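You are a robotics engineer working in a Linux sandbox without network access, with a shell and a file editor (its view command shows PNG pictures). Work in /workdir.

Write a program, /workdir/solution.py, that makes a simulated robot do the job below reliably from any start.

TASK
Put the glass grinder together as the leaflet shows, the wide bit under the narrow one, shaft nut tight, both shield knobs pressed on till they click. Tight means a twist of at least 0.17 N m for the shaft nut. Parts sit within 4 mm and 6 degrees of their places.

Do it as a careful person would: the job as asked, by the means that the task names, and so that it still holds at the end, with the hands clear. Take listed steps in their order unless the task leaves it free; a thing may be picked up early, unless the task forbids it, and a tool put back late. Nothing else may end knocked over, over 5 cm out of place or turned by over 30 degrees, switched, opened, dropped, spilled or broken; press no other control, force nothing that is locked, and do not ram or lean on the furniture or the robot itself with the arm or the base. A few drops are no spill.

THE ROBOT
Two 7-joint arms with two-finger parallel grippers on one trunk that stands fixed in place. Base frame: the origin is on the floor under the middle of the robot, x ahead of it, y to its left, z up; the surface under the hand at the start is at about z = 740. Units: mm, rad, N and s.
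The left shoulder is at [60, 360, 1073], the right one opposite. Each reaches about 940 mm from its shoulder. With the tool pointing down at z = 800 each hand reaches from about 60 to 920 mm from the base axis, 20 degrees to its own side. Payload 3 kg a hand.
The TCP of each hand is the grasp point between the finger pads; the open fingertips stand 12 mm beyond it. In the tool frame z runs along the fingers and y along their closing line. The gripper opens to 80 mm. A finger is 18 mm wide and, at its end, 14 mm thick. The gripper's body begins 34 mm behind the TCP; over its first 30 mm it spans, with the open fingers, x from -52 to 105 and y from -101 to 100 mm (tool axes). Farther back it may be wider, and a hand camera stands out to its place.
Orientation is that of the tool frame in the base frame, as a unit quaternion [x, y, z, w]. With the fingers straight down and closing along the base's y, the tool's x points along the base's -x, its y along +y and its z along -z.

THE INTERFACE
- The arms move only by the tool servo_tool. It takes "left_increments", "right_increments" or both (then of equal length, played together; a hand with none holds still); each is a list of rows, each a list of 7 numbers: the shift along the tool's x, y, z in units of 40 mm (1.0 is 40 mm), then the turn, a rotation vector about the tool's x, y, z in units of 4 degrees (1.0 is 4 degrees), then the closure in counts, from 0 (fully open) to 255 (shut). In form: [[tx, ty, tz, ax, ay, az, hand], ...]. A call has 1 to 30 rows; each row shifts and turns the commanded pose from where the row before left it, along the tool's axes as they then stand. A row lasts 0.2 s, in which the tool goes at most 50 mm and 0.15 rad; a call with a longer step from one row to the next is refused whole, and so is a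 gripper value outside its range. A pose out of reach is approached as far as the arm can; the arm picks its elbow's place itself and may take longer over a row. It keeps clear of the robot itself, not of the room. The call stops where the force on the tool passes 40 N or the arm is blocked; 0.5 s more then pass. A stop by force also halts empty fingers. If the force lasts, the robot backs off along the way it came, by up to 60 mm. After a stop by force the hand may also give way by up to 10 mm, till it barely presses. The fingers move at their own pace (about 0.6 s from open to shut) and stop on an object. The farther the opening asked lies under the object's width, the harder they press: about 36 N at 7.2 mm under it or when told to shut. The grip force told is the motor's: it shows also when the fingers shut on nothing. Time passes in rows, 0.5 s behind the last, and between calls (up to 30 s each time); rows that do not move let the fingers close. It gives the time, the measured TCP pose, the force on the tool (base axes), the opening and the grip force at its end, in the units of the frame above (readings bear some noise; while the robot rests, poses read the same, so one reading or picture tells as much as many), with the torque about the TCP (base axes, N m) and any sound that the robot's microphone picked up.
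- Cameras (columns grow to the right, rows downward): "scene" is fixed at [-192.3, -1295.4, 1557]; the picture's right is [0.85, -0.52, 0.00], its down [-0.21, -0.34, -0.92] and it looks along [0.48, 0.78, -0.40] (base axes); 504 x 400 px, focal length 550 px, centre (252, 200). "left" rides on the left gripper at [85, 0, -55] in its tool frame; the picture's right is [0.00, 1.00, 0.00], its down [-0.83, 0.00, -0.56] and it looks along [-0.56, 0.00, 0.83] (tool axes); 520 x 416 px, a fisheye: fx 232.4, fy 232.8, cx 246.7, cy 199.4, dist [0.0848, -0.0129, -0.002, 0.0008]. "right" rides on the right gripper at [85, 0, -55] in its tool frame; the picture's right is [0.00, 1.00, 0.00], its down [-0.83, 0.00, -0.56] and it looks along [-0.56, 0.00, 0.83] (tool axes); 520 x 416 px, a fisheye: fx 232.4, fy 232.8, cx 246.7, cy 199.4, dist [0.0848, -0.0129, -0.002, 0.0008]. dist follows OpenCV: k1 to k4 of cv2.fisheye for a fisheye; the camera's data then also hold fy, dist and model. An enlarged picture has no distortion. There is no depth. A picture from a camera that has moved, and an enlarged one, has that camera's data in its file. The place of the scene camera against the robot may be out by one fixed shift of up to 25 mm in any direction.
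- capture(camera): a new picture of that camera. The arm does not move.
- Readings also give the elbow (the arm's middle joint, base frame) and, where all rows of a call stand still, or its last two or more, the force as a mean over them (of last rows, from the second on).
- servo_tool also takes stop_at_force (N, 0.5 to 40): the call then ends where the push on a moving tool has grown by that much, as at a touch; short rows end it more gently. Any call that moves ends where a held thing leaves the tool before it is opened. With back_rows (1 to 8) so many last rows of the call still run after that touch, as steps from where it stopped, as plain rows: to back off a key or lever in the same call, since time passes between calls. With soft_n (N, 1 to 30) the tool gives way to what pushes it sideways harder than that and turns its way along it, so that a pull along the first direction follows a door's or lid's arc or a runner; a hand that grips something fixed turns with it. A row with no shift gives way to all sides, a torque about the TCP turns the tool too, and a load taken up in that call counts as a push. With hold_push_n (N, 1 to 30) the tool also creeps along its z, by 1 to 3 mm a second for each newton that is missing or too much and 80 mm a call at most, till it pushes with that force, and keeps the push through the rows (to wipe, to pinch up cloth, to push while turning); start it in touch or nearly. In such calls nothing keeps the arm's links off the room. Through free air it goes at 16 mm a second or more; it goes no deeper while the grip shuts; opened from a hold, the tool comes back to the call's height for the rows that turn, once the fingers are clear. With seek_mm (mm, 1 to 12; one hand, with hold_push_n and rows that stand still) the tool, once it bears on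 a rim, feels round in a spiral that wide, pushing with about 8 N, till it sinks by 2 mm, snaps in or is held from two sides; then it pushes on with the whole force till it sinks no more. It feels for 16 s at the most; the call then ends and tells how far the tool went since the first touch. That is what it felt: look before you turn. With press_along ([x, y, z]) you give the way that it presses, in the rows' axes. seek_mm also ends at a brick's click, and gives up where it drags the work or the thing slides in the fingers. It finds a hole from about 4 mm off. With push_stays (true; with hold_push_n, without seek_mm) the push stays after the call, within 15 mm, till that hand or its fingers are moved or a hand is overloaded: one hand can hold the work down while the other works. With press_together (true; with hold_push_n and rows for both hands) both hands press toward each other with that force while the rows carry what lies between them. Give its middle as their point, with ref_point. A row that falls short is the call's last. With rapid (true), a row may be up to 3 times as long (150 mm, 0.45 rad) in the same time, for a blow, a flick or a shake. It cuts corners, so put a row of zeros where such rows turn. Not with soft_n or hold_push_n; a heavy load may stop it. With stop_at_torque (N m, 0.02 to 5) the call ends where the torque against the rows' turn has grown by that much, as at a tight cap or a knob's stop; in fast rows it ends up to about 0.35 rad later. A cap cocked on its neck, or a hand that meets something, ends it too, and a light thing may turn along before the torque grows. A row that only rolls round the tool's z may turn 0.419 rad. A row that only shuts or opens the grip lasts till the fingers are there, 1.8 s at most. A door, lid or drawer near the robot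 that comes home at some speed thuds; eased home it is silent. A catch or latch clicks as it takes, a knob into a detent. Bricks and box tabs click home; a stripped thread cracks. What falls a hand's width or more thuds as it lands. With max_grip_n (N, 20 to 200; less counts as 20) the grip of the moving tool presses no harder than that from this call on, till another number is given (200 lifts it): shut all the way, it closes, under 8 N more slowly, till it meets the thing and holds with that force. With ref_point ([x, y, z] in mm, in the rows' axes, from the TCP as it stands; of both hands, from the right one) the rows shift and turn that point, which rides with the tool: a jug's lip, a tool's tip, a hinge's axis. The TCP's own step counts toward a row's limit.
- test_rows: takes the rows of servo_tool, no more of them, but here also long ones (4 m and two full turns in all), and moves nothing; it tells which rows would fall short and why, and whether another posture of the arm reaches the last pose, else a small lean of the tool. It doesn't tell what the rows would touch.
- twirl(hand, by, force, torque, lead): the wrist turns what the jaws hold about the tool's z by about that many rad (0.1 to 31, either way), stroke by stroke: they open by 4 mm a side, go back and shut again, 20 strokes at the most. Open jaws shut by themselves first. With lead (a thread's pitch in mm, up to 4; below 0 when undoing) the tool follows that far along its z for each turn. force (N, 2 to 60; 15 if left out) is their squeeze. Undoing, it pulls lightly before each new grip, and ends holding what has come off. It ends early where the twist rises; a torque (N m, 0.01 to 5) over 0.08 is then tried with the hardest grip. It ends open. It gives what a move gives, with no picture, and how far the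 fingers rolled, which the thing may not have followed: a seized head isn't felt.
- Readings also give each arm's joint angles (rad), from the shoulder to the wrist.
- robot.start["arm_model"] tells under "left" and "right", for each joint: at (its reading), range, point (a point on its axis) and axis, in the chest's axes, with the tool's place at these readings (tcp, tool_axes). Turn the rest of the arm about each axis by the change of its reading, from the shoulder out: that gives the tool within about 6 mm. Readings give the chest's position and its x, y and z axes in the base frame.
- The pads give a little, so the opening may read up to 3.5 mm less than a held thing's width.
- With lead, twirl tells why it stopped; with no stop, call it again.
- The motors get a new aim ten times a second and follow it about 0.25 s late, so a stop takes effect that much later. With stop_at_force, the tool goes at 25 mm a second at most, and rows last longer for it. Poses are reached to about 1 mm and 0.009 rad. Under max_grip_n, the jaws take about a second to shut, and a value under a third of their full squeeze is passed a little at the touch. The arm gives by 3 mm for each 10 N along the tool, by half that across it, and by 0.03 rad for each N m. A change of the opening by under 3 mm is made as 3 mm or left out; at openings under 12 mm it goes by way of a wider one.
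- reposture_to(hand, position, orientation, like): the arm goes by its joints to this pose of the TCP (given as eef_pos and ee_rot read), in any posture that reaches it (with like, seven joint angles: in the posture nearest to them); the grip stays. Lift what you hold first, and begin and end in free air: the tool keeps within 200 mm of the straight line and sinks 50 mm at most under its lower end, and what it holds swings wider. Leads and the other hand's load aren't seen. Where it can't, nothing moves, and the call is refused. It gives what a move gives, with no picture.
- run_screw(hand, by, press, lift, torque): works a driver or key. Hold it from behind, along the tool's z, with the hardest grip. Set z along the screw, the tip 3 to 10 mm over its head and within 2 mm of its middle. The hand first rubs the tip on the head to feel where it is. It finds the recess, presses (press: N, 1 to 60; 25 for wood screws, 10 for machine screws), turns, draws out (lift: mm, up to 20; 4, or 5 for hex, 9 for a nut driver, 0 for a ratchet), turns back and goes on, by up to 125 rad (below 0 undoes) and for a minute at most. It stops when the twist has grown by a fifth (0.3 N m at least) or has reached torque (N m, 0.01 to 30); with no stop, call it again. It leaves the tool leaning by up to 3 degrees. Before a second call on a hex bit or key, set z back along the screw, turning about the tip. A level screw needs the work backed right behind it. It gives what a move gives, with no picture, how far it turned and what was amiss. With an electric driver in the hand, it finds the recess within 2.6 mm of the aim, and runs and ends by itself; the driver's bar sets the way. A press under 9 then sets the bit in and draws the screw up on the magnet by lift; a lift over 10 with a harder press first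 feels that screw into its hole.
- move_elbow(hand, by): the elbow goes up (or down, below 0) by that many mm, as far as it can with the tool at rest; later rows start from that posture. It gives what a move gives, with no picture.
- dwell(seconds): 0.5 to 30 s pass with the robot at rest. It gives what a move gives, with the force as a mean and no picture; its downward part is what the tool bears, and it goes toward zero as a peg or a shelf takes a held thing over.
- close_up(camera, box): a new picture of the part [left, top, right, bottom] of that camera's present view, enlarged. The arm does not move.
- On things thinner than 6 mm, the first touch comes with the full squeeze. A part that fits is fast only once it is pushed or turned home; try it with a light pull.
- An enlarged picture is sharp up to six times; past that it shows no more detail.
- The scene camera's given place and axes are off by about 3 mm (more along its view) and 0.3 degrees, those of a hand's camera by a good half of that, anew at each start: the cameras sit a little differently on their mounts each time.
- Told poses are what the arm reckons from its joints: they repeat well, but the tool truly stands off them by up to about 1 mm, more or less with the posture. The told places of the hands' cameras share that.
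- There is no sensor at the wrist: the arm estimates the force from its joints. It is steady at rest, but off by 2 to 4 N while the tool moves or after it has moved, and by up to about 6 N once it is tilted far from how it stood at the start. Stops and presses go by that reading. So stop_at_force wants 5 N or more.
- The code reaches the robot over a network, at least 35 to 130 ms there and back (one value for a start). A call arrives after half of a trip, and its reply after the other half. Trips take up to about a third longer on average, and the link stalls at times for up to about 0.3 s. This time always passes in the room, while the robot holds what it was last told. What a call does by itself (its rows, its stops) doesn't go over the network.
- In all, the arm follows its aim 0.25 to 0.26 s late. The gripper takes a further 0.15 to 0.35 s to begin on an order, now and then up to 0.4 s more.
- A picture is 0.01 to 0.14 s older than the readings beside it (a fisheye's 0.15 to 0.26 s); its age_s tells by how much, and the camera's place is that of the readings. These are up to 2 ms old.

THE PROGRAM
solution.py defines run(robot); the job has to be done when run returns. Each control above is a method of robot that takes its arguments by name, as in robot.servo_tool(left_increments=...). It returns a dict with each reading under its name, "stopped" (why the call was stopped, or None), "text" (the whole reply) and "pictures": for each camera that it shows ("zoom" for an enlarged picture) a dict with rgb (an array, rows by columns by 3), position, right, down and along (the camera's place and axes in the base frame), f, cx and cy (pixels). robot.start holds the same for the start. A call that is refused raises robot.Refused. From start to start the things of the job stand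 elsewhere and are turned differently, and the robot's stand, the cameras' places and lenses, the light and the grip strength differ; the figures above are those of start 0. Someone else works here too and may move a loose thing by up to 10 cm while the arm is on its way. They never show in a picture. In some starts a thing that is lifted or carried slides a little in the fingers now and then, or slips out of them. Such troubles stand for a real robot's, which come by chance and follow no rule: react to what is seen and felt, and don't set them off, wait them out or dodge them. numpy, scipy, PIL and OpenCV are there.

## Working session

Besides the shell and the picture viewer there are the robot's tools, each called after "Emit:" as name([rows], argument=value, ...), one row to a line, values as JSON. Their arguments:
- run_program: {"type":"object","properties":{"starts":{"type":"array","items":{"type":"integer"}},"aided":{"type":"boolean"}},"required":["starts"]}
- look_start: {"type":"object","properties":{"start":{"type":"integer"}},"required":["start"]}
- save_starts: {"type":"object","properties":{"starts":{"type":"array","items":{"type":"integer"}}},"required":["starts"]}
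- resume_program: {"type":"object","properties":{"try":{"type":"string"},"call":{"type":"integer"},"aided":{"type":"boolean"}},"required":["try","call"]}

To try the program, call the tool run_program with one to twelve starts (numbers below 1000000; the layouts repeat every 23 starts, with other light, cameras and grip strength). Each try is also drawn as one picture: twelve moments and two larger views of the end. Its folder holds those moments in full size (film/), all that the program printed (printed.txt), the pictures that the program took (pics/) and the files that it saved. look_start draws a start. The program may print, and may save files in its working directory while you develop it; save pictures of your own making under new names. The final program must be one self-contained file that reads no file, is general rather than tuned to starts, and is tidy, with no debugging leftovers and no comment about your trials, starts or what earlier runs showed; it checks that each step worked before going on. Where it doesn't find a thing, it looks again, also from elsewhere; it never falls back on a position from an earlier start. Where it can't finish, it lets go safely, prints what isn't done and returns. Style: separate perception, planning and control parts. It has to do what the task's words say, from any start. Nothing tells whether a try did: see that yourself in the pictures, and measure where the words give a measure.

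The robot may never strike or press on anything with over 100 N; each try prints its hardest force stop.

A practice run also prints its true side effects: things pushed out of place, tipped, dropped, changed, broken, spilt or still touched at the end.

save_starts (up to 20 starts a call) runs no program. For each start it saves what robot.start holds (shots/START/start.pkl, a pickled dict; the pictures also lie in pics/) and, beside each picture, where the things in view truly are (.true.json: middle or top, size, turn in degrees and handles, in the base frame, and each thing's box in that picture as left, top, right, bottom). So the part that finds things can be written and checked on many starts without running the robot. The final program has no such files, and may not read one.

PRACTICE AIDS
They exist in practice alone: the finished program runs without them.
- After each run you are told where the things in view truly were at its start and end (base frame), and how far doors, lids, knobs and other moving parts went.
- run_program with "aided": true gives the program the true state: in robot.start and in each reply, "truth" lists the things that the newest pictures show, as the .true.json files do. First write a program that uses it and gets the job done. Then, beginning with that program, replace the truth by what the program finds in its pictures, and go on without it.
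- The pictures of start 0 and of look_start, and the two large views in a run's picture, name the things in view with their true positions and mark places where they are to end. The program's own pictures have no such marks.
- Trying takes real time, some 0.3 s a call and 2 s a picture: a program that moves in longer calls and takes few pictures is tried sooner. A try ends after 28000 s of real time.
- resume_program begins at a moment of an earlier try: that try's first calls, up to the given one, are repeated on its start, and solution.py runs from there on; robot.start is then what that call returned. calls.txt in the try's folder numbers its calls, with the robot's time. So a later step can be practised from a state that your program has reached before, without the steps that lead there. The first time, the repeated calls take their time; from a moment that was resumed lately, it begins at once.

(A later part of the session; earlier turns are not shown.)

```bash
cd /workdir; cat src/handle.py; cat dev/log.py dev/e5.py dev/mk.sh dev/res.sh dev/lg.sh
```

```text
from scout import *

# ======================================================================
# CONTROL: picking up, setting down and handing over
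# ======================================================================

TOUCH = 7.0
DRAGGING = 10.0
SLIDING = 28.0
STAND_OFF = 50.0
GIVE = 0.3


class Handler(Scout):
    """Takes parts up and passes them on, and checks each move by sight and by feel."""

    def fetch(self, thing, stance):
        """Picks a thing up and lifts it clear."""
        self.take_hold(thing, stance)
        self.lift(stance.arm)

    def take_hold(self, thing, stance):
        arm, grasp, kind = stance.arm, stance.grasp, thing.kind
        own, out = inverse(thing.pose) @ stance.tool, way_out(stance.tool)
        self.go(arm, withdrawn(arm, stance.tool, out * STAND_OFF))
        arm.set_opening(stance.opening)
        self.confirm(thing, arm.views(carry(thing.pose, kind.shape.corners)))
        tool = thing.pose @ own
        arm.slide(moved(tool, out * 25))
        if arm.feel(tool, TOUCH, 4.0):
            raise Mishap(f"the fingers met something on their way to the {kind.name}")
        arm.aim(tool)
        arm.grip(thing, grasp, inverse(grasp.pose))

    def confirm(self, thing, views):
        """Fits a standing thing's pose anew; it counts as lost if it is not there any more."""
        pose, score = find_near(thing.kind, thing.pose, views, self.scene.bodies(thing), patch(3, 1.2, X, Y))
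        if score < DOUBTFUL or thing.kind.gap(pose, thing.pose)[0] > 4:
            self.forget(thing, may_stand=True)
            raise Mishap(f"the {thing.kind.name} is not where it was")
        thing.pose = pose

    def lift(self, arm):
        """Draws the load out of whatever it stands in."""
        space, (shape, pose) = Space(self.obstacles()), arm.load.body
        rise = next((rise for rise in (22, 35, 50, 65) if space.room(shape, moved(pose, Z * rise), 2.0) > 0), 80)
        if arm.feel(withdrawn(arm, arm.pose, Z * rise), 15.0, 5.0):
            raise Mishap(f"the {arm.load.kind.name} is caught")
        arm.slide(withdrawn(arm, arm.pose, Z * 25))
        self.check_hold(arm)

    def check_hold(self, arm, views=None):
        """Measures how the load sits in the fingers, and whether it is there at all; tells whether it has slid."""
        arm.check_grip()
        thing, kind = arm.load, arm.load.kind
        views = views or arm.views(carry(thing.pose, kind.shape.corners))
        blockers = [*self.scene.bodies(thing), (hand_shape(round(arm.opening)), arm.pose)]
        thing.pose = find_held(kind, arm.hold, arm.pose, min(1.0, (arm.opening + GIVE) / arm.grasp.width), views, blockers)
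        distance, angle = kind.gap(arm.pose @ arm.hold, thing.pose)
        arm.hold = inverse(arm.pose) @ thing.pose
        return distance > 3 or angle > 4

    def side_views(self, arm, points):
        """Pictures of some points by the faces of a hand's load, taken by the other hand if it can get there."""
        other, thing, views = self.other(arm), arm.load, []
        holder = arm_bodies(arm, arm.pose, arm.joints, arm.opening)
        _, tool = find_viewpoint([other], thing.centre, thing.kind.shape.radius, Space([*self.obstacles(), *holder, thing.body]),
                                 holder, edge_on(arm.pose, thing.centre))
        if tool is not None:
            with contextlib.suppress(Mishap):
                self.travel(other, tool)
                views = other.views(points)
            self.park(other)
        return views

    def lower(self, arm, pose):
        """Lets the load down to a pose; tells how far above it the load met something."""
        tool = arm.bearing(pose)
        if arm.pose[2, 3] > tool[2, 3] + 14 and arm.feel(moved(tool, Z * 10), TOUCH, 4.0):
            return arm.pose[2, 3] - tool[2, 3]
        arm.feel(moved(tool, -Z * 1.5), TOUCH, 1.5)
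        return arm.pose[2, 3] - tool[2, 3]

    def let_go(self, arm):
        """Opens the fingers and draws them clear."""
        arm.release()
        out = way_out(arm.pose)
        arm.slide(withdrawn(arm, arm.pose, out * STAND_OFF), 10.0)

    def set_down(self, arm, stance):
        """Puts the load on the table, and looks how it has come to rest; returns it."""
        thing, pose = arm.load, stance.part
        self.go(arm, arm.bearing(moved(pose, Z * 35)))
        self.check_hold(arm)
        arm.aim(arm.bearing(moved(pose, Z * 8)))
        self.lower(arm, pose)
        self.let_go(arm)
        return self.find_again(thing)

    def slide(self, group, handle, way):
        """Takes a group of things by one of them, slides it along the table, and measures it anew."""
        stance = plan_slide(self.arms, group, handle, way, self.obstacles(*group))
        if stance is None:
            raise Mishap(f"no hand can slide the {group[0].kind.name}")
        arm, poses = stance.arm, [thing.pose for thing in group]
        self.take_hold(handle, stance)
        arm.load, start = None, arm.pose
        arm.feel(moved(start, way), SLIDING, 5.0)
        for thing, pose in zip(group, poses):
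            thing.pose = moved(pose, (arm.pose - start)[:3, 3] * (1, 1, 0))
        self.let_go(arm)
        (self.measure_loads if group[0].kind in LOADS else self.measure_housing)(group)

    def drag(self, thing, start, end):
        """Draws a flat thing along the table under the fingertips, and looks where it has got to."""
        arm = start.arm
        self.go(arm, withdrawn(arm, start.tool, Z * STAND_OFF))
        arm.set_opening(start.grasp.opening)
        self.confirm(thing, arm.views(carry(thing.pose, thing.kind.shape.corners)))
        arm.slide(moved(start.tool, Z * 10))
        arm.feel(moved(start.tool, -Z * (HOVER + 5)), TOUCH, 2.0)
        touch, way = arm.pose, end.tool[:3, 3] - start.tool[:3, 3]
        arm.press(DRAGGING, [touch] * 4 + straight(touch, moved(touch, way), 6.0))
        thing.pose = moved(thing.pose, (arm.pose[:3, 3] - touch[:3, 3]) * (1, 1, 0))
        arm.servo(straight(arm.pose, moved(arm.pose, Z * STAND_OFF), 8.0))
        self.find_again(thing)

    def hand_over(self, give, take):
        """Passes the load of one hand to the other."""
        giver, taker, thing, own = give.arm, take.arm, give.arm.load, take.grasp.pose
        corners = thing.kind.shape.corners
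        self.go(giver, give.tool)
        self.check_hold(giver)
        self.travel(taker, thing.pose @ own @ shift(0, 0, -65))
        try:
            taker.set_opening(take.grasp.opening + 6)
            blockers = [*self.scene.bodies(thing), (hand_shape(round(giver.opening)), giver.pose)]
            sliding = 0.02 if thing.kind.is_slim else 1.0
            trust = belief((1.5 * sliding, 1.5, 1.5 * sliding), (0.7, 0.7 * sliding, 0.7), taker.pose[:3, :3])
            pose, _ = refit(thing.kind, thing.pose, taker.views(carry(thing.pose, corners)), blockers, trust)
            taker.slide(pose @ own @ shift(0, 0, -30))
            if taker.feel(pose @ own, TOUCH, 4.0):
                raise Mishap(f"the hands met over the {thing.kind.name}")
            taker.aim(pose @ own)
            taker.grip(thing, take.grasp, inverse(own))
            giver.release()
        finally:
            empty = giver if taker.load else taker
            empty.slide(empty.pose @ shift(0, 0, -65), 10.0)
        self.check_hold(taker)
import pickle,time,traceback,sys
np.set_printoptions(precision=2,suppress=True,linewidth=200)
TK={'grinder housing':HOUSING,'shaft seal':SEAL,'wide grinding bit':WIDE_BIT,'narrow grinding bit':NARROW_BIT,'wick sponge':SPONGE,'filler block':FILLER,'straight fence':FENCE,'wide splash guard':WIDE_GUARD,'narrow splash guard':NARROW_GUARD,'work grid':GRID,'eye shield':SHIELD,'water tray':TRAY,'shield post':POST}
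DEV={'n':0,'calls':0,'t0':time.time(),'log':open('log.txt','w'),'truth':[],'clock':0,'w':None}
def log(*a):
    print('[%d c%d t%.0f]'%(DEV['n'],DEV['calls'],DEV['clock']),*a,file=DEV['log']);DEV['log'].flush()
def truth_err(kind,pose):
    c=carry(pose,kind.shape.centre)
    ts=[t for t in DEV['truth'] if TK.get(t['name']) is kind]
    if not ts: return ''
    t=min(ts,key=lambda t:length(c-t['centre']))
    return 'err %s tr(yaw %s tilt %s)'%((c-t['centre']).round(1),t.get('yaw'),t.get('tilt'))
def desc(kind,pose):
    return '%s %s yaw %.1f tilt %.1f %s'%(kind.name,carry(pose,kind.shape.centre).round(1),heading(pose[:3,0]),angle_between(pose[:3,2],Z),truth_err(kind,pose))
_call=Link.call
def call(self,name,**k):
    DEV['calls']+=1
    if time.time()-DEV['t0']>DEV.get('cap',5000) or DEV.get('mish',0)>DEV.get('most',16): raise RuntimeError('dev cap')
    r=_call(self,name,**k)
    DEV['clock']=self.readings.get('clock',0)
    if r.get('truth') and name=='close_up': DEV['truth']=r['truth'] if isinstance(r['truth'],list) else r['truth']['things']
    if name not in ('close_up','dwell') and (name!='reposture_to' or r.get('stopped')):
        opts={a:b for a,b in k.items() if 'increments' not in a}
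        h=k.get('hand') or ('left' if 'left_increments' in k else 'right')
        extra=[l for l in r['text'].split('\n') if not l.startswith(('left_','right_','chest','clock','left joints','right joints','stops so far'))]
        if set(opts)-{'stop_at_force'} or r.get('stopped') or extra:
            log('  ',name,h,opts,self.readings[h+'_eef_pos'],'F',self.readings[h+'_ft_force'],'w',self.readings[h+'_grip_width'],self.readings[h+'_finger_force'],'|'.join(extra)[:420])
    return r
Link.call=call
_pic=Arm.picture
def picture(self,box):
    v=_pic(self,box);v.n=DEV['n']
    p=self.link.readings['pictures']['zoom']
    w=DEV['w']
    pickle.dump(dict(pic={k:(cv2.imencode('.png',x)[1] if k=='rgb' else x) for k,x in p.items()},pos=self.reading('eef_pos'),opening=self.opening,hand=self.name,mount=self.camera.mount,gain=self.camera.gain,truth=DEV['truth'],
        things=[(t.kind.name,t.pose) for t in w.scene.things],hold=[(a.name,a.load.kind.name,a.hold) for a in w.arms if a.load],call=DEV['calls']),open('v%03d.pkl'%DEV['n'],'wb'))
    DEV['n']+=1
    return v
Arm.picture=picture
def wrap(cls,name,after):
    f=getattr(cls,name) if not isinstance(cls,dict) else cls[name]
    def g(*a,**k):
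        t=time.process_time();r=f(*a,**k);after(r,time.process_time()-t,*a);return r
    if isinstance(cls,dict): cls[name]=g
    else: setattr(cls,name,g)
_init=Scout.__init__
def init(self,robot):
    _init(self,robot);DEV['w']=self
    pickle.dump(dict({k:v for k,v in robot.start.items() if k!='pictures'},cams={h:{k:v for k,v in robot.start['pictures'][h].items() if k!='rgb'} for h in ('left','right')}),open('start.pkl','wb'))
Scout.__init__=init
def dump_scene(w,name):
    pickle.dump(dict(things=[(t.kind.name,t.pose) for t in w.scene.things],high=w.scene.high,mounts=[a.camera.mount for a in w.arms],gains=[a.camera.gain for a in w.arms]),open(name,'wb'))
wrap(Scout,'examine',lambda r,dt,*a:log('examine',desc(r[0].kind,r[0].pose),'score %.2f'%r[1],'%.1fs'%dt))
wrap(Scout,'find',lambda r,dt,s,k,*a:r or log('NOT FOUND',k.name))
import resource
wrap(Scout,'survey',lambda r,dt,w:(dump_scene(w,'scene.pkl'),log('survey done cpu %.0f real %.0f'%(dt,time.time()-DEV['t0']))))
wrap(Arm,'calibrate',lambda r,dt,a:log('calib',a.camera.mount[:3,3]-NOMINAL_MOUNT[:3,3]))
wrap(Scout,'measure_housing',lambda r,dt,w,m:log('housing',desc(HOUSING,m[0].pose)))
wrap(Scout,'measure_loads',lambda r,dt,w,m:[log('load',desc(t.kind,t.pose)) for t in m[1:]])

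def dump_state(w,name,**k):
    pickle.dump(dict(things=[(t.kind.name,t.pose) for t in w.scene.things],high=w.scene.high,mounts=[a.camera.mount for a in w.arms],
      readings={a:b for a,b in w.link.readings.items() if a not in ('pictures','truth')},loads=[(w.scene.things.index(a.load),a.hold) if a.load else None for a in w.arms],**k),open(name,'wb'))
def _fp(r,dt,arm,target,space):
    if r is None:
        n='nopath%d.pkl'%DEV['calls'];dump_state(DEV['w'],n,arm=arm.name,target=target);log('NO PATH',n,arm.name,target[:3,3],'%.1fs'%dt)
    elif dt>3: log('slow path %.1f'%dt)
wrap(globals(),'find_path',_fp)
_mi=Mishap.__init__
def mi(self,*a): Exception.__init__(self,*a);log('MISHAP',*a)
Mishap.__init__=mi

def dump_job(w,name):
    dump_state(w,name,gains=[a.camera.gain for a in w.arms],closures=[a.closure for a in w.arms],secured=[w.steps.index(s) for s in w.secured],
       placed=[(w.steps.index(s),w.scene.things.index(t)) for s,t in w.placed.items()],calls=DEV['calls'],n=DEV['n'])
def resumed(robot,folder,name):
    d=pickle.load(open(folder+'/'+name,'rb'))
    st=pickle.load(open(folder+'/start.pkl','rb'));st.update(d['readings'])
    st.update({k:v for k,v in robot.start.items() if k!='pictures'})
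    class R:
        start=st
        def __getattr__(s,n): return getattr(robot,n)
    st['pictures']={h:dict(p,rgb=np.zeros((416,520,3))) for h,p in st['cams'].items()}
    w=Job(R());KN={k.name:k for k in globals().values() if isinstance(k,Kind)}
    for k,T in d['things']: w.scene.add(KN[k],frame(Rotation.from_matrix(T[:3,:3]).as_matrix(),T[:3,3]))
    w.secured={w.steps[s] for s in d.get('secured',[s for s,t in d['placed']])}
    w.scene.high=d['high'];stand_walls(w.scene)
    for t in w.scene.of_kind(LEAFLET): w.scene.fixtures.append(leaflet_stand(t))
    for a,m,g,c in zip(w.arms,d['mounts'],d['gains'],d['closures']): a.camera.mount,a.camera.gain,a.closure=m,g,c
    for s,t in d['placed']: w.placed[w.steps[s]]=w.scene.things[t]
    for s,t in w.placed.items():
        if 'secured' not in d: t.pose=w.housing.pose@s.seat
    DEV['calls']=d['calls'];DEV['n']=d['n'];w.at=name[5:7]
    return w
def rel(w,pose):
    T=inverse(w.housing.pose)@pose
    return 'inH %s'%(T[:3,3].round(1),)
def tl(tool): 
    l,y=lean_and_yaw(tool);return '%s yaw %.0f lean %.0f'%(tool[:3,3].round(),y,np.degrees(length(l)))
def before(cls,name,fn):
    f=getattr(cls,name)
    def g(*a,**k): fn(*a);return f(*a,**k)
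    setattr(cls,name,g)
def _do(w,step):
    if w.is_done(step): return
    n='state%02d_%d.pkl'%(w.steps.index(step),DEV['calls']);dump_job(w,n);log('=====',step.name,n,'cpu %.0f real %.0f'%(time.process_time(),time.time()-DEV['t0']))
before(Job,'do',_do)
before(Job,'clear_the_way',lambda w:(dump_job(w,'stateCC_%d.pkl'%DEV['calls']),log('===== clear')))
wrap(globals(),'plan_room',lambda r,dt,arms,th,*a:log('room for',th.kind.name,r and (r[0][0].kind.name,r[2],[t.kind.name for t in r[3]]),'%.1fs'%dt))
wrap(globals(),'plan_route',lambda r,dt,arms,th,*a:(r is None or sys._getframe(3).f_code.co_name!='first_stranded') and log('route',th.kind.name,th.centre.round(),r and ('%.1f'%r.cost,r.pick.arm.name,tl(r.pick.tool),'rest '+tl(r.rest.tool) if r.rest else 'handover' if r.take else 'drag '+tl(r.drag.tool) if r.drag else 'direct '+tl(r.place.tool)),'%.1fs'%dt))
wrap(globals(),'plan_regrip',lambda r,dt,*a:log('regrip',r and (r.arm.name,tl(r.tool)),'%.1fs'%dt))
wrap(globals(),'find_seated',lambda r,dt,step,seat,views,*a:log('   SEATED',np.round(DEV['w'].offset(step,r[0]),1),'s %.2f'%r[1],true_offset(DEV['w'],step),[v.n for v in views]))
def true_offset(w,step):
    hs=[t for t in DEV['truth'] if t['name']=='grinder housing'];ts=[t for t in DEV['truth'] if TK.get(t['name']) is step.kind]
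    if not hs or not ts: return ''
    H=flat_pose(*hs[0]['centre'],heading(w.housing.pose[:3,0]))@shift(*-HOUSING.shape.centre);c=carry(H@step.seat,step.kind.shape.centre)
    t=min(ts,key=lambda t:length(c-t['centre']));return 'TRUE off %s tilt %s'%((t['centre']-c).round(),t['tilt'])
def dv(a,b,c): return (deviation(a,b,c)*[1,1,1,57.3,57.3,57.3]).round(1)
wrap(globals(),'refit',lambda r,dt,k,p,views,*a:log('   refit',desc(k,r[0]),'d',dv(r[0],p,k.shape.centre),'s %.2f'%r[1],[v.n for v in views]) if sys._getframe(2).f_code.co_name not in ('find_held','find_seated','measure_loads','find_near') else None)
wrap(globals(),'find_held',lambda r,dt,k,hold,tool,sq,views,*a:log('   held',k.name,'d(tool)',dv(inverse(tool)@r,hold,k.shape.centre),truth_err(k,r),[v.n for v in views],'%.1fs'%dt))
wrap(globals(),'refit_group',lambda r,dt,sc,m,views,start,*a:log('   group',m[0].kind.name,'d',dv(m[0].pose,start,m[0].kind.shape.centre),truth_err(m[0].kind,m[0].pose),'s %.2f'%r,[v.n for v in views],'%.1fs'%dt))
before(Job,'recover',lambda w:DEV.update(mish=DEV.get('mish',0)+1))
wrap(Handler,'lower',lambda r,dt,*a:log('   lowered, left %.1f'%r))
before(Arm,'check_grip',lambda a:log('   grip',a.opening,a.reading('finger_force')))
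wrap(globals(),'find_near',lambda r,dt,k,p,views,*a:log('   near',desc(k,r[0]),'d',dv(r[0],p,k.shape.centre),'s %.2f'%r[1],[v.n for v in views]))
RESUME=None
def run(robot):
    try:
        w=resumed(robot,*RESUME) if RESUME else Job(robot)
        if not RESUME: w.persist('survey',w.survey)
        if not RESUME or w.at=='CC': w.persist('clear',w.clear_the_way)
        for step in w.steps:
            if not w.do(step) and step not in w.placed:
                log('FAILED',step.name);dump_job(w,'failed%02d_%d.pkl'%(w.steps.index(step),DEV['calls']));break
        w.persist('leave',w.leave)
        log('not done:',[s.name for s in w.steps if not w.is_done(s)]);dump_job(w,'end.pkl')
    except Exception: log(traceback.format_exc());print('EXC',traceback.format_exc()[-300:])
    log('END cpu %.0f real %.0f mem %d'%(time.process_time(),time.time()-DEV['t0'],resource.getrusage(0).ru_maxrss/1000))
#!/bin/sh
# usage: mk.sh extra dev files
cd /workdir/dev
M=""
for m in geom parts vision survey kin space plan control scout handle job; do [ -f ../src/$m.py ] && M="$M ../src/$m.py"; done
python3 build.py $M "$@" && python3 -c "import ast;ast.parse(open('/workdir/solution.py').read())" && wc -l /workdir/solution.py
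#!/bin/sh
# usage: res.sh run stateprefix  -> builds solution.py that resumes there, prints call number
cd /workdir/dev
f=$(basename $(ls ../runs/$1/state$2_*.pkl | head -1))
sed "s|^RESUME=None|RESUME=('/workdir/runs/$1','$f')|" ${3:-e5.py} > /tmp/e_res.py
./mk.sh log.py /tmp/e_res.py; echo $f
#!/bin/sh
# lg.sh run from-pattern [to-pattern]
sed -n "/${2:-survey done}/,${3:+/$3/}${3:-\$}p" /workdir/runs/$1/log.txt 2>/dev/null >/tmp/lg.txt || true
if [ -n "$3" ]; then sed -n "/$2/,/$3/p" /workdir/runs/$1/log.txt > /tmp/lg.txt; fi
grep -v '   grip' /tmp/lg.txt | sed 's/stops so far: [0-9]*, the hardest at [0-9]* N|*//' | grep -Ev "servo_tool (left|right) \{('stop_at_force': [0-9.]*)?\} .* w [0-9.]* [0-9.]* *$" | sed "s/'press_along': \[[^]]*\]//; s/servo_tool//; s/tr(yaw [^)]*)//; s/; the commanded pose.*//; s/the force on the tool changed by as much as was asked/force/; s/stopped in row \([0-9]*\) ([a-z]* hand)/stop \1/; s/the [a-z]* tool went since the first touch/went/; s/it sank and bears again, or is held from two sides/sank/; s/{'stop_at_force': \([0-9.]*\)}/f\1/; s/'hold_push_n'/push/; s/ 0\.[01]s$//; s/   */ /g; s/\[ /[/g" | cut -c1-${W:-250}
```

```bash
cd /workdir; cat src/vision.py
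```

```text
from parts import *

# ======================================================================
# PERCEPTION: pictures, and fitting known shapes to them
# ======================================================================

NOMINAL_MOUNT = shift(85, 0, -55) @ turn(Y, -34.25) @ turn(Z, 90)
TABLE_TINT = np.array([1.0, 0.685, 0.54])
# Ranges of hue (degrees) and saturation after white balance.
COLOURS = {"table": (13, 25, 0.29, 0.64), "red": (-20, 11.5, 0.6, 2), "orange": (11.5, 27, 0.63, 2),
           "yellow": (29, 65, 0.65, 2), "brass": (22, 58, 0.64, 2), "wood": (24.5, 48, 0.36, 0.8),
           "blue": (202, 255, 0.3, 2), "teal": (140, 202, 0.25, 2), "grey": (-99, 400, -1, 0.28)}
LEVELS = np.arange(256, dtype=np.float32)
PLAY_DOWN_SHADE = np.eye(3) - 0.4 / 3


def ramp(values, middle, width):
    return np.clip((values - middle) / width + 0.5, 0, 1)


def sample(image, pixels):
    """An image's values at an array of (column, row) points."""
    flat = pixels.reshape(len(pixels), -1, 2).astype(np.float32)
    return cv2.remap(image, flat, None, cv2.INTER_LINEAR).reshape(pixels.shape[:-1] + image.shape[2:])


def tones(rgb):
    """A picture in log channels, with brightness played down against colour."""
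    return cv2.transform(cv2.LUT(rgb, np.log(LEVELS + 20)), PLAY_DOWN_SHADE)


def gradients(image):
    return cv2.Scharr(image, -1, 1, 0, scale=1 / 32), cv2.Scharr(image, -1, 0, 1, scale=1 / 32)


class Camera:
    """A hand's camera: its lens, its place on the tool and its white balance."""

    def __init__(self, picture):
        self.matrix = np.array([[picture["f"], 0, picture["cx"]], [0, picture["fy"], picture["cy"]], [0, 0, 1]])
        self.distortion = np.array(picture["dist"], float)
        self.size = np.array(picture["rgb"].shape[1::-1])
        self.mount = NOMINAL_MOUNT.copy()
        self.gain = np.ones(3)

    def boxes(self, tool, points):
        """Square parts of the fisheye picture that show the points between them; its last rows show the palm."""
        local = carry(inverse(tool @ self.mount), points)
        flat = local[:, :2] / np.maximum(local[:, 2:], 1.0)
        pixels = cv2.fisheye.distortPoints(flat[None], self.matrix, self.distortion)[0]
        free = self.size[0], min(self.size[1], self.matrix[1, 2] + 0.72 * self.matrix[1, 1])
        low, high = np.clip([pixels.min(0) - 15, pixels.max(0) + 15], 0, free)
        half = np.clip(max(high - low) / 2, 54, 150)
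        ticks = [(a + half, b - half) if b - a > 2 * half + 60 else ((a + b) / 2,) for a, b in zip(low, high)]
        middles = np.clip(list(itertools.product(*ticks)), half, np.subtract(free, half))
        return [[int(value) for value in (*(middle - half), *(middle + half))] for middle in middles]

    def balance(self, views):
        """Sets the white balance by the table top."""
        pixels = np.vstack([view.rgb[::8, ::8].reshape(-1, 3) for view in views]).astype(np.float32)
        hue, saturation, _ = cv2.cvtColor(pixels[None], cv2.COLOR_RGB2HSV)[0].T
        table = pixels[(hue < 26) & (saturation > 0.3) & (saturation < 0.7)]
        gain = TABLE_TINT / np.median(table / table[:, :1], axis=0)
        self.gain = gain / gain.max()


class View:
    """An enlarged picture, with the pose and the opening of the hand that took it."""

    def __init__(self, picture, position, opening, camera):
        axes = Rotation.from_matrix(np.stack([picture["right"], picture["down"], picture["along"]], 1)).as_matrix()
        self.tool = frame(axes @ NOMINAL_MOUNT[:3, :3].T, position)
        self.opening, self.gripper = opening, hand_shape(round(opening))
        self.camera, self.rgb = camera, np.ascontiguousarray(picture["rgb"], np.uint8)
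        self.focal, self.middle = picture["f"], np.array([picture["cx"], picture["cy"]]) - 0.5
        self.size = np.array(self.rgb.shape[1::-1])

    @property
    def hand(self):
        return self.gripper, self.tool

    @property
    def pose(self):
        return self.tool @ self.camera.mount

    @property
    def eye(self):
        return self.pose[:3, 3]

    def project(self, points):
        local = carry(inverse(self.pose), points)
        return local[..., :2] / np.maximum(local[..., 2:], 1.0) * self.focal + self.middle

    def shows(self, pixels, border=4):
        return (np.minimum(pixels, self.size - 1 - pixels) > border).all(-1)

    def scale(self, point):
        """Pixels to the millimetre at a point."""
        return self.focal / max(carry(inverse(self.pose), point)[2], 1.0)

    @functools.lru_cache(5)
    def slopes(self):
        """Gradients of the tones along the columns and along the rows."""
        return gradients(cv2.GaussianBlur(tones(self.rgb), (0, 0), 0.9))

    @functools.lru_cache(5)
    def mask(self, colour):
        """How much each pixel has the named colour, from 0 to 1."""
        image = cv2.transform(cv2.GaussianBlur(self.rgb, (0, 0), 0.7), np.diag(self.camera.gain))
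        hue, saturation, value = cv2.split(cv2.cvtColor(image, cv2.COLOR_RGB2HSV_FULL))
        hues, depths = (LEVELS * 360 / 256 + 40) % 360 - 40, LEVELS / 255
        lights = LEVELS / float(np.median(value[::8, ::8]) + 5)
        if colour == "black":
            dim = cv2.LUT(value, ramp(-lights, -0.95, 0.3)) * cv2.LUT(saturation, ramp(-depths, -0.3, 0.1))
            return np.maximum(cv2.LUT(value, ramp(-lights, -0.3, 0.15)), dim)
        if colour == "white":
            return cv2.LUT(value, ramp(lights, 0.85, 0.3)) * cv2.LUT(saturation, ramp(-depths, -0.22, 0.08))
        low, high, pale, deep = COLOURS[colour]
        return (cv2.LUT(hue, ramp(hues, low, 3) * ramp(-hues, -high, 3)) * cv2.LUT(value, ramp(depths, 0.07, 0.06))
                * cv2.LUT(saturation, ramp(depths, pale, 0.08) * ramp(-depths, -deep, 0.08)))

    def uncovered(self, pieces):
        """A mask of the pixels that show neither the fingers nor any of some convex pieces, given by their corners."""
        mask = np.ones(self.rgb.shape[:2], np.float32)
        pieces = np.vstack([carry(self.tool, self.gripper.pieces[:6]), *pieces])
        ahead = (carry(inverse(self.pose), pieces)[..., 2] > 10).all(1)
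        for corners in np.clip(self.project(pieces[ahead]), -4000, 4000).round().astype(np.int32):
            cv2.fillConvexPoly(mask, cv2.convexHull(corners), 0.0)
        return mask

    def in_the_way(self, blockers, centre, radius):
        """Those of the bodies, and the hand itself, that may hide a ball."""
        way, found = self.eye - centre, [self.hand]
        for shape, pose in blockers:
            offset = carry(pose, shape.centre) - centre
            if length(offset - way * min(max(offset @ way / (way @ way), 0), 1)) < shape.radius + radius and not shape.is_clear:
                found.append((shape, pose))
        return found

    def unhidden(self, points, blockers):
        free, eye = self.shows(self.project(points)), self.eye
        for shape, pose in blockers:
            own = inverse(pose)
            free[free] = ~shape.hides(carry(own, points[free]), carry(own, eye), 1.0)
        return free

    def outline(self, shape, pose, blockers, most):
        """A body's edges as seen here: points, outward ways, weights, which are contours; and the share in sight."""
        edges = shape.edges[self.shows(self.project(carry(pose, shape.edges[:, :3])))]
        some = edges[::math.ceil(len(edges) / (2.5 * most)) | 1]
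        points, outward, weights, contour = shape.outline(some, carry(inverse(pose), self.eye))
        points, outward = carry(pose, points), outward @ pose[:3, :3].T
        free = self.unhidden(points, blockers)
        share = weights[free].sum() / (weights.sum() + 1e-9) * len(edges) / len(shape.edges)
        return points[free], outward[free], weights[free], contour[free], share

    def normals(self, points, outward):
        """Where edges lie in the picture, their outward normals there, and how these shift as the edges move."""
        pose = self.pose
        local, out = (points - pose[:3, 3]) @ pose[:3, :3], outward @ pose[:3, :3]
        normals = unit(out[:, :2])
        flat = local[:, :2] / local[:, 2:]
        pull = np.column_stack([normals, -(normals * flat).sum(1)]) * self.focal / local[:, 2:]
        return flat * self.focal + self.middle, normals, pull @ pose[:3, :3].T

    def nearest_edges(self, pixels, normals, reach):
        """For each pixel: how far along its normal the likeliest edge lies, and how much that edge stands out."""
        side = 5
        steps = np.arange(-reach - side, reach + side + 1, dtype=np.float32)
        normals, pixels = normals.astype(np.float32), pixels.astype(np.float32)
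        probes = pixels[:, None] + steps[:, None] * normals[:, None]
        aside = (normals[:, ::-1] * np.float32([-2, 2]))[:, None]
        columns, rows = (sample(slope, probes - aside) + sample(slope, probes) + sample(slope, probes + aside)
                         for slope in self.slopes())
        cosine, sine = normals[:, None, :1] / 3, normals[:, None, 1:] / 3
        across, along = (np.sqrt(np.einsum("ijk,ijk->ij", slope, slope))
                         for slope in (columns * cosine + rows * sine, rows * cosine - columns * sine))
        inner = across[:, side:-side]
        strength = inner - np.minimum(across[:, :-2 * side], across[:, 2 * side:])
        peaks = ((inner >= across[:, side - 1:-side - 1]) & (inner > across[:, side + 1:1 - side])
                 & (inner > 2 * along[:, side:-side]) & (strength > 0.008))
        merit = np.sqrt(peaks * strength) * np.exp(-0.5 * (steps[side:-side] / (0.6 * reach)) ** 2)
        index, best = np.arange(len(pixels)), merit.argmax(1)
        before, peak, after = (across[index, best + side + k] for k in (-1, 0, 1))
        offsets = steps[best + side] + np.clip(0.5 * (before - after) / (before - 2 * peak + after - 1e-9), -0.5, 0.5)
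        return offsets, (strength * peaks)[index, best]

    def responses(self, colour, centre, radius, step):
        """Maps around a ball for a search in steps: edges in 8 ways, the colour's slope, their corner and scale."""
        scale, middle = self.scale(centre), self.project(centre)
        half = 1.5 * radius * scale + 10
        left, top = np.clip(middle - half, 0, self.size - 24).astype(int)
        right, bottom = np.clip(middle + half, (left + 24, top + 24), self.size).astype(int)
        factor = min(1.0, 1.5 / (step * scale))
        image, mask = (cv2.resize(whole, None, fx=factor, fy=factor, interpolation=cv2.INTER_AREA) for whole in
                       (tones(self.rgb[top:bottom, left:right]), self.mask(colour)[top:bottom, left:right]))
        columns, rows = gradients(cv2.GaussianBlur(image, (0, 0), 0.7))
        xx, xy, yy = (np.einsum("ijk,ijk->ij", a, b) for a, b in ((columns, columns), (columns, rows), (rows, rows)))
        energy = [np.sqrt(abs(xx + yy + (xx - yy) * math.cos(k * math.pi / 4) + 2 * xy * math.sin(k * math.pi / 4)) / 2)
                  for k in range(8)]
        edges = [np.maximum(energy[k] - 1.5 * energy[(k + 4) % 8], 0) for k in range(8)]
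        blur = max(0.6, 0.6 * step * scale * factor)
        edges = np.array([cv2.GaussianBlur(edge / (edge + 0.045), (0, 0), blur) for edge in edges])
        return edges, gradients(cv2.GaussianBlur(mask, (0, 0), 1.3 * blur) * 3.3 * blur), (left, top), factor


def balanced(weights, normals):
    """Weights that sum to 1, in which the few edges that run across the rest count for more."""
    spread = normals.T @ (normals * weights[:, None]) / weights.sum() + 0.08 * np.eye(2)
    weights = weights * (normals @ np.linalg.inv(spread) * normals).sum(1)
    return weights / weights.sum()


class Tracing:
    """A body's edges as one picture should show them, kept in the body's frame while its pose is fitted."""

    def __init__(self, shape, pose, view, blockers):
        self.view, self.radius = view, shape.radius
        hiding = view.in_the_way(blockers, carry(pose, shape.centre), shape.radius)
        points, outward, self.weights, self.contour, self.share = view.outline(shape, pose, hiding, 150 + 2 * shape.radius)
        self.points, self.outward = carry(inverse(pose), points), outward @ pose[:3, :3]
        self.scale = view.scale(carry(pose, shape.centre))

    def __bool__(self):
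        return len(self.points) >= 4

    def terms(self, pose, reach):
        """What the picture says about a pose: edge points, their shift per mm, their misses (mm) and weights."""
        points = carry(pose, self.points)
        pixels, normals, pull = self.view.normals(points, self.outward @ pose[:3, :3].T)
        span = max(2, round(reach * self.scale))
        offsets, strength = self.view.nearest_edges(pixels, normals, span)
        # The samples of one picture share their errors, so together they count for a few only.
        worth = min(1.0, (8 + self.radius / 4) / self.weights.sum()) / (0.1 + 0.25 / self.scale) ** 2
        weights = worth * self.weights * strength / (strength + 0.025) / (1 + (offsets / (0.35 * span)) ** 2)
        return points, pull / self.scale, offsets / self.scale, weights


def belief(shifts, turns, axes=np.eye(3), pivot=(0, 0, 0)):
    """The information matrix of a pose that is known to so many mm and degrees along the given axes.

    The shifts are those of a pivot, which is given from the body's middle.
    """
    basis = np.kron(np.eye(2), axes)
    basis[3:, :3] = np.cross(np.eye(3), pivot) @ axes
    return basis @ np.diag(1 / np.array([*shifts, *np.radians(turns)]) ** 2) @ basis.T


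FREE = belief((15, 15, 15), (20, 20, 20))
LEVEL = belief((15, 15, 0.7), (0.1, 0.1, 20))


def deviation(pose, reference, centre):
    turned = cv2.Rodrigues(pose[:3, :3] @ reference[:3, :3].T)[0][:, 0]
    return np.hstack([carry(pose, centre) - carry(reference, centre), turned])


def fit(shape, start, views, blockers, trust, reaches, riders=()):
    """Moves a body from a first guess till its edges meet those in the pictures; reaches are in mm.

    Riders are further bodies, with their poses in the first one's frame, that move with it.
    """
    pose, traced, group = start, None, [(shape, SAME), *riders]
    for reach in reaches:
        if traced is None or gap(pose, traced)[0] > 2.5 or gap(pose, traced)[1] > 1.5:
            traced, bodies = pose, [(member, pose @ own) for member, own in group]
            tracings = [(Tracing(*body, view, [*blockers, *bodies[:k], *bodies[k + 1:]]), group[k][1])
                        for view in views for k, body in enumerate(bodies)]
        centre = carry(pose, shape.centre)
        normal, right = trust.copy(), -trust @ deviation(pose, start, shape.centre)
        for tracing, own in tracings:
            if tracing:
                points, pull, misses, weights = tracing.terms(pose @ own, reach)
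                rows = np.hstack([pull, cross(points - centre, pull)])
                normal += rows.T @ (rows * weights[:, None])
                right += rows.T @ (weights * misses)
        pose = nudged(pose, np.linalg.solve(normal, right), centre)
    return pose


def agreement(kind, pose, views, blockers, enough=0.35):
    """How well the pictures bear out a pose, from 0 to 1, by its edges and by its colour ending at them.

    It is less where the share of the edges that is in sight is not enough.
    """
    met, coloured, seen, rim = 0.0, 0.0, 0.0, 0.0
    for view in views:
        tracing = Tracing(kind.shape, pose, view, blockers)
        if not tracing:
            continue
        pixels, normals, _ = view.normals(carry(pose, tracing.points), tracing.outward @ pose[:3, :3].T)
        slack = 0.6 + 0.3 * tracing.scale
        offsets, strength = view.nearest_edges(pixels, normals, max(2, round(2 * slack)))
        weights = tracing.share * balanced(tracing.weights, normals)
        met += weights @ (ramp(strength, 0.018, 0.02) * np.exp(-0.5 * (offsets / slack) ** 2))
        inside, outside = (sample(view.mask(kind.colour), pixels + side * normals * (tracing.scale + 1)) for side in SIDES)
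        coloured += (weights * tracing.contour) @ (inside * (1 - 0.7 * outside))
        seen, rim = seen + tracing.share, rim + weights @ tracing.contour
    colour = (coloured / (rim + 1e-9) + 0.01) / (kind.coloured + 0.01)
    return met / max(seen, enough * len(views)) * (0.3 + 0.7 * min(1.0, colour))


def scan(kind, poses, offsets, views, blockers, step):
    """A coarse score for each of the poses at each of the offsets."""
    scores, seen = np.zeros((len(poses), len(offsets))), np.zeros((len(poses), 1))
    centre, reach = carry(poses[0], kind.shape.centre), np.linalg.norm(offsets, axis=1).max()
    for view in views:
        edges, slopes, corner, factor = view.responses(kind.colour, centre, kind.shape.radius + reach, step)
        height, width = edges.shape[1:]
        hiding = view.in_the_way(blockers, centre, kind.shape.radius)
        own = inverse(view.pose)
        moves = (own[:3, :3] @ offsets.T).astype(np.float32)[:, :, None]
        focal, (left, top) = np.float32(view.focal * factor), np.float32((view.middle + 0.5 - corner) * factor)
        for k, pose in enumerate(poses):
            points, outward, weights, contour, share = view.outline(kind.shape, pose, hiding, 50 + kind.shape.radius / 2)
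            if len(points) < 4:
                continue
            normals = view.normals(points, outward)[1].astype(np.float32)
            ways = np.round(np.arctan2(normals[:, 1], normals[:, 0]) * 8 / math.pi).astype(np.int32) % 8
            x, y, z = carry(own, points).T.astype(np.float32)[:, None] + moves
            cell = (np.clip(y / z * focal + top, 0, height - 1).astype(np.int32) * width
                    + np.clip(x / z * focal + left, 0, width - 1).astype(np.int32))
            fall = np.clip(-slopes[0].take(cell) * normals[:, 0] - slopes[1].take(cell) * normals[:, 1], -0.3, 1.0)
            weights = balanced(weights, normals).astype(np.float32)
            scores[k] += share * (edges.take(cell + ways * height * width) @ weights + 0.7 * fall @ (weights * contour))
            seen[k] += share
    return scores / np.maximum(seen, 0.35 * len(views))


def patch(radius, step, *axes):
    """Offsets that fill a disc or a ball spanned by the axes."""
    ticks = np.arange(-math.ceil(radius / step), math.ceil(radius / step) + 1) * step
    grid = np.array(list(itertools.product(ticks, repeat=len(axes))))
    return grid[np.linalg.norm(grid, axis=1) <= radius + step / 2] @ np.array(axes)


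def search(kind, poses, offsets, views, blockers, step, trust, tries):
    """The best of the poses and offsets, fitted to the pictures, and its agreement."""
    scores = scan(kind, poses, offsets, views, blockers, step)
    tried, best = [], (0.0, poses[0])
    for flat_index in np.argsort(-scores, axis=None)[:200]:
        k, j = divmod(flat_index, len(offsets))
        guess = moved(poses[k], offsets[j])
        apart = [kind.gap(guess, other) for other in tried]
        if any(distance < 2.2 * step and math.radians(angle) * kind.shape.radius < 3 * step for distance, angle in apart):
            continue
        if len(tried) == tries or (tried and scores[k, j] < 0.7 * scores.max()):
            break
        tried.append(guess)
        pose = fit(kind.shape, guess, views, blockers, trust, np.geomspace(1.5 * step, 0.7, 6))
        best = max(best, (agreement(kind, pose, views, blockers), pose), key=lambda found: found[0])
    return best[1], best[0]


def camera_shift(view):
    """How far a camera sits off its place on the tool, going by where its picture shows the pads."""
    blocks, edges = pads_shapes(view.opening)
    trust = belief((4, 4, 4), (0.05, 0.05, 0.05), view.tool[:3, :3], view.eye - carry(view.tool, blocks.centre))
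    view.gripper = edges
    rough, _ = search(Kind("pads", blocks, "black"), [view.tool], patch(8, 0.7, X, Y, Z), [view], [], 0.7, trust, 6)
    seen = fit(edges, rough, [view], [], trust, (1.0, 0.7, 0.5, 0.5))
    return carry(inverse(seen), view.eye) - view.camera.mount[:3, 3]


@functools.lru_cache(None)
def lying_turns(kind, step):
    """The turns in which a thing can rest on a level top, so close that its rim moves by about two steps."""
    count = 4 * math.ceil(2 * math.pi * kind.shape.radius / (2 * step) / 4)
    turns = []
    for lie in kind.lies:
        kept = []
        for yaw in np.arange(count) * 360 / count:
            pose = turn(Z, yaw) @ lie
            if kept and kind.gap(pose, kept[0])[1] < 1.0:
                break
            kept.append(pose)
        turns += kept
    return turns
```

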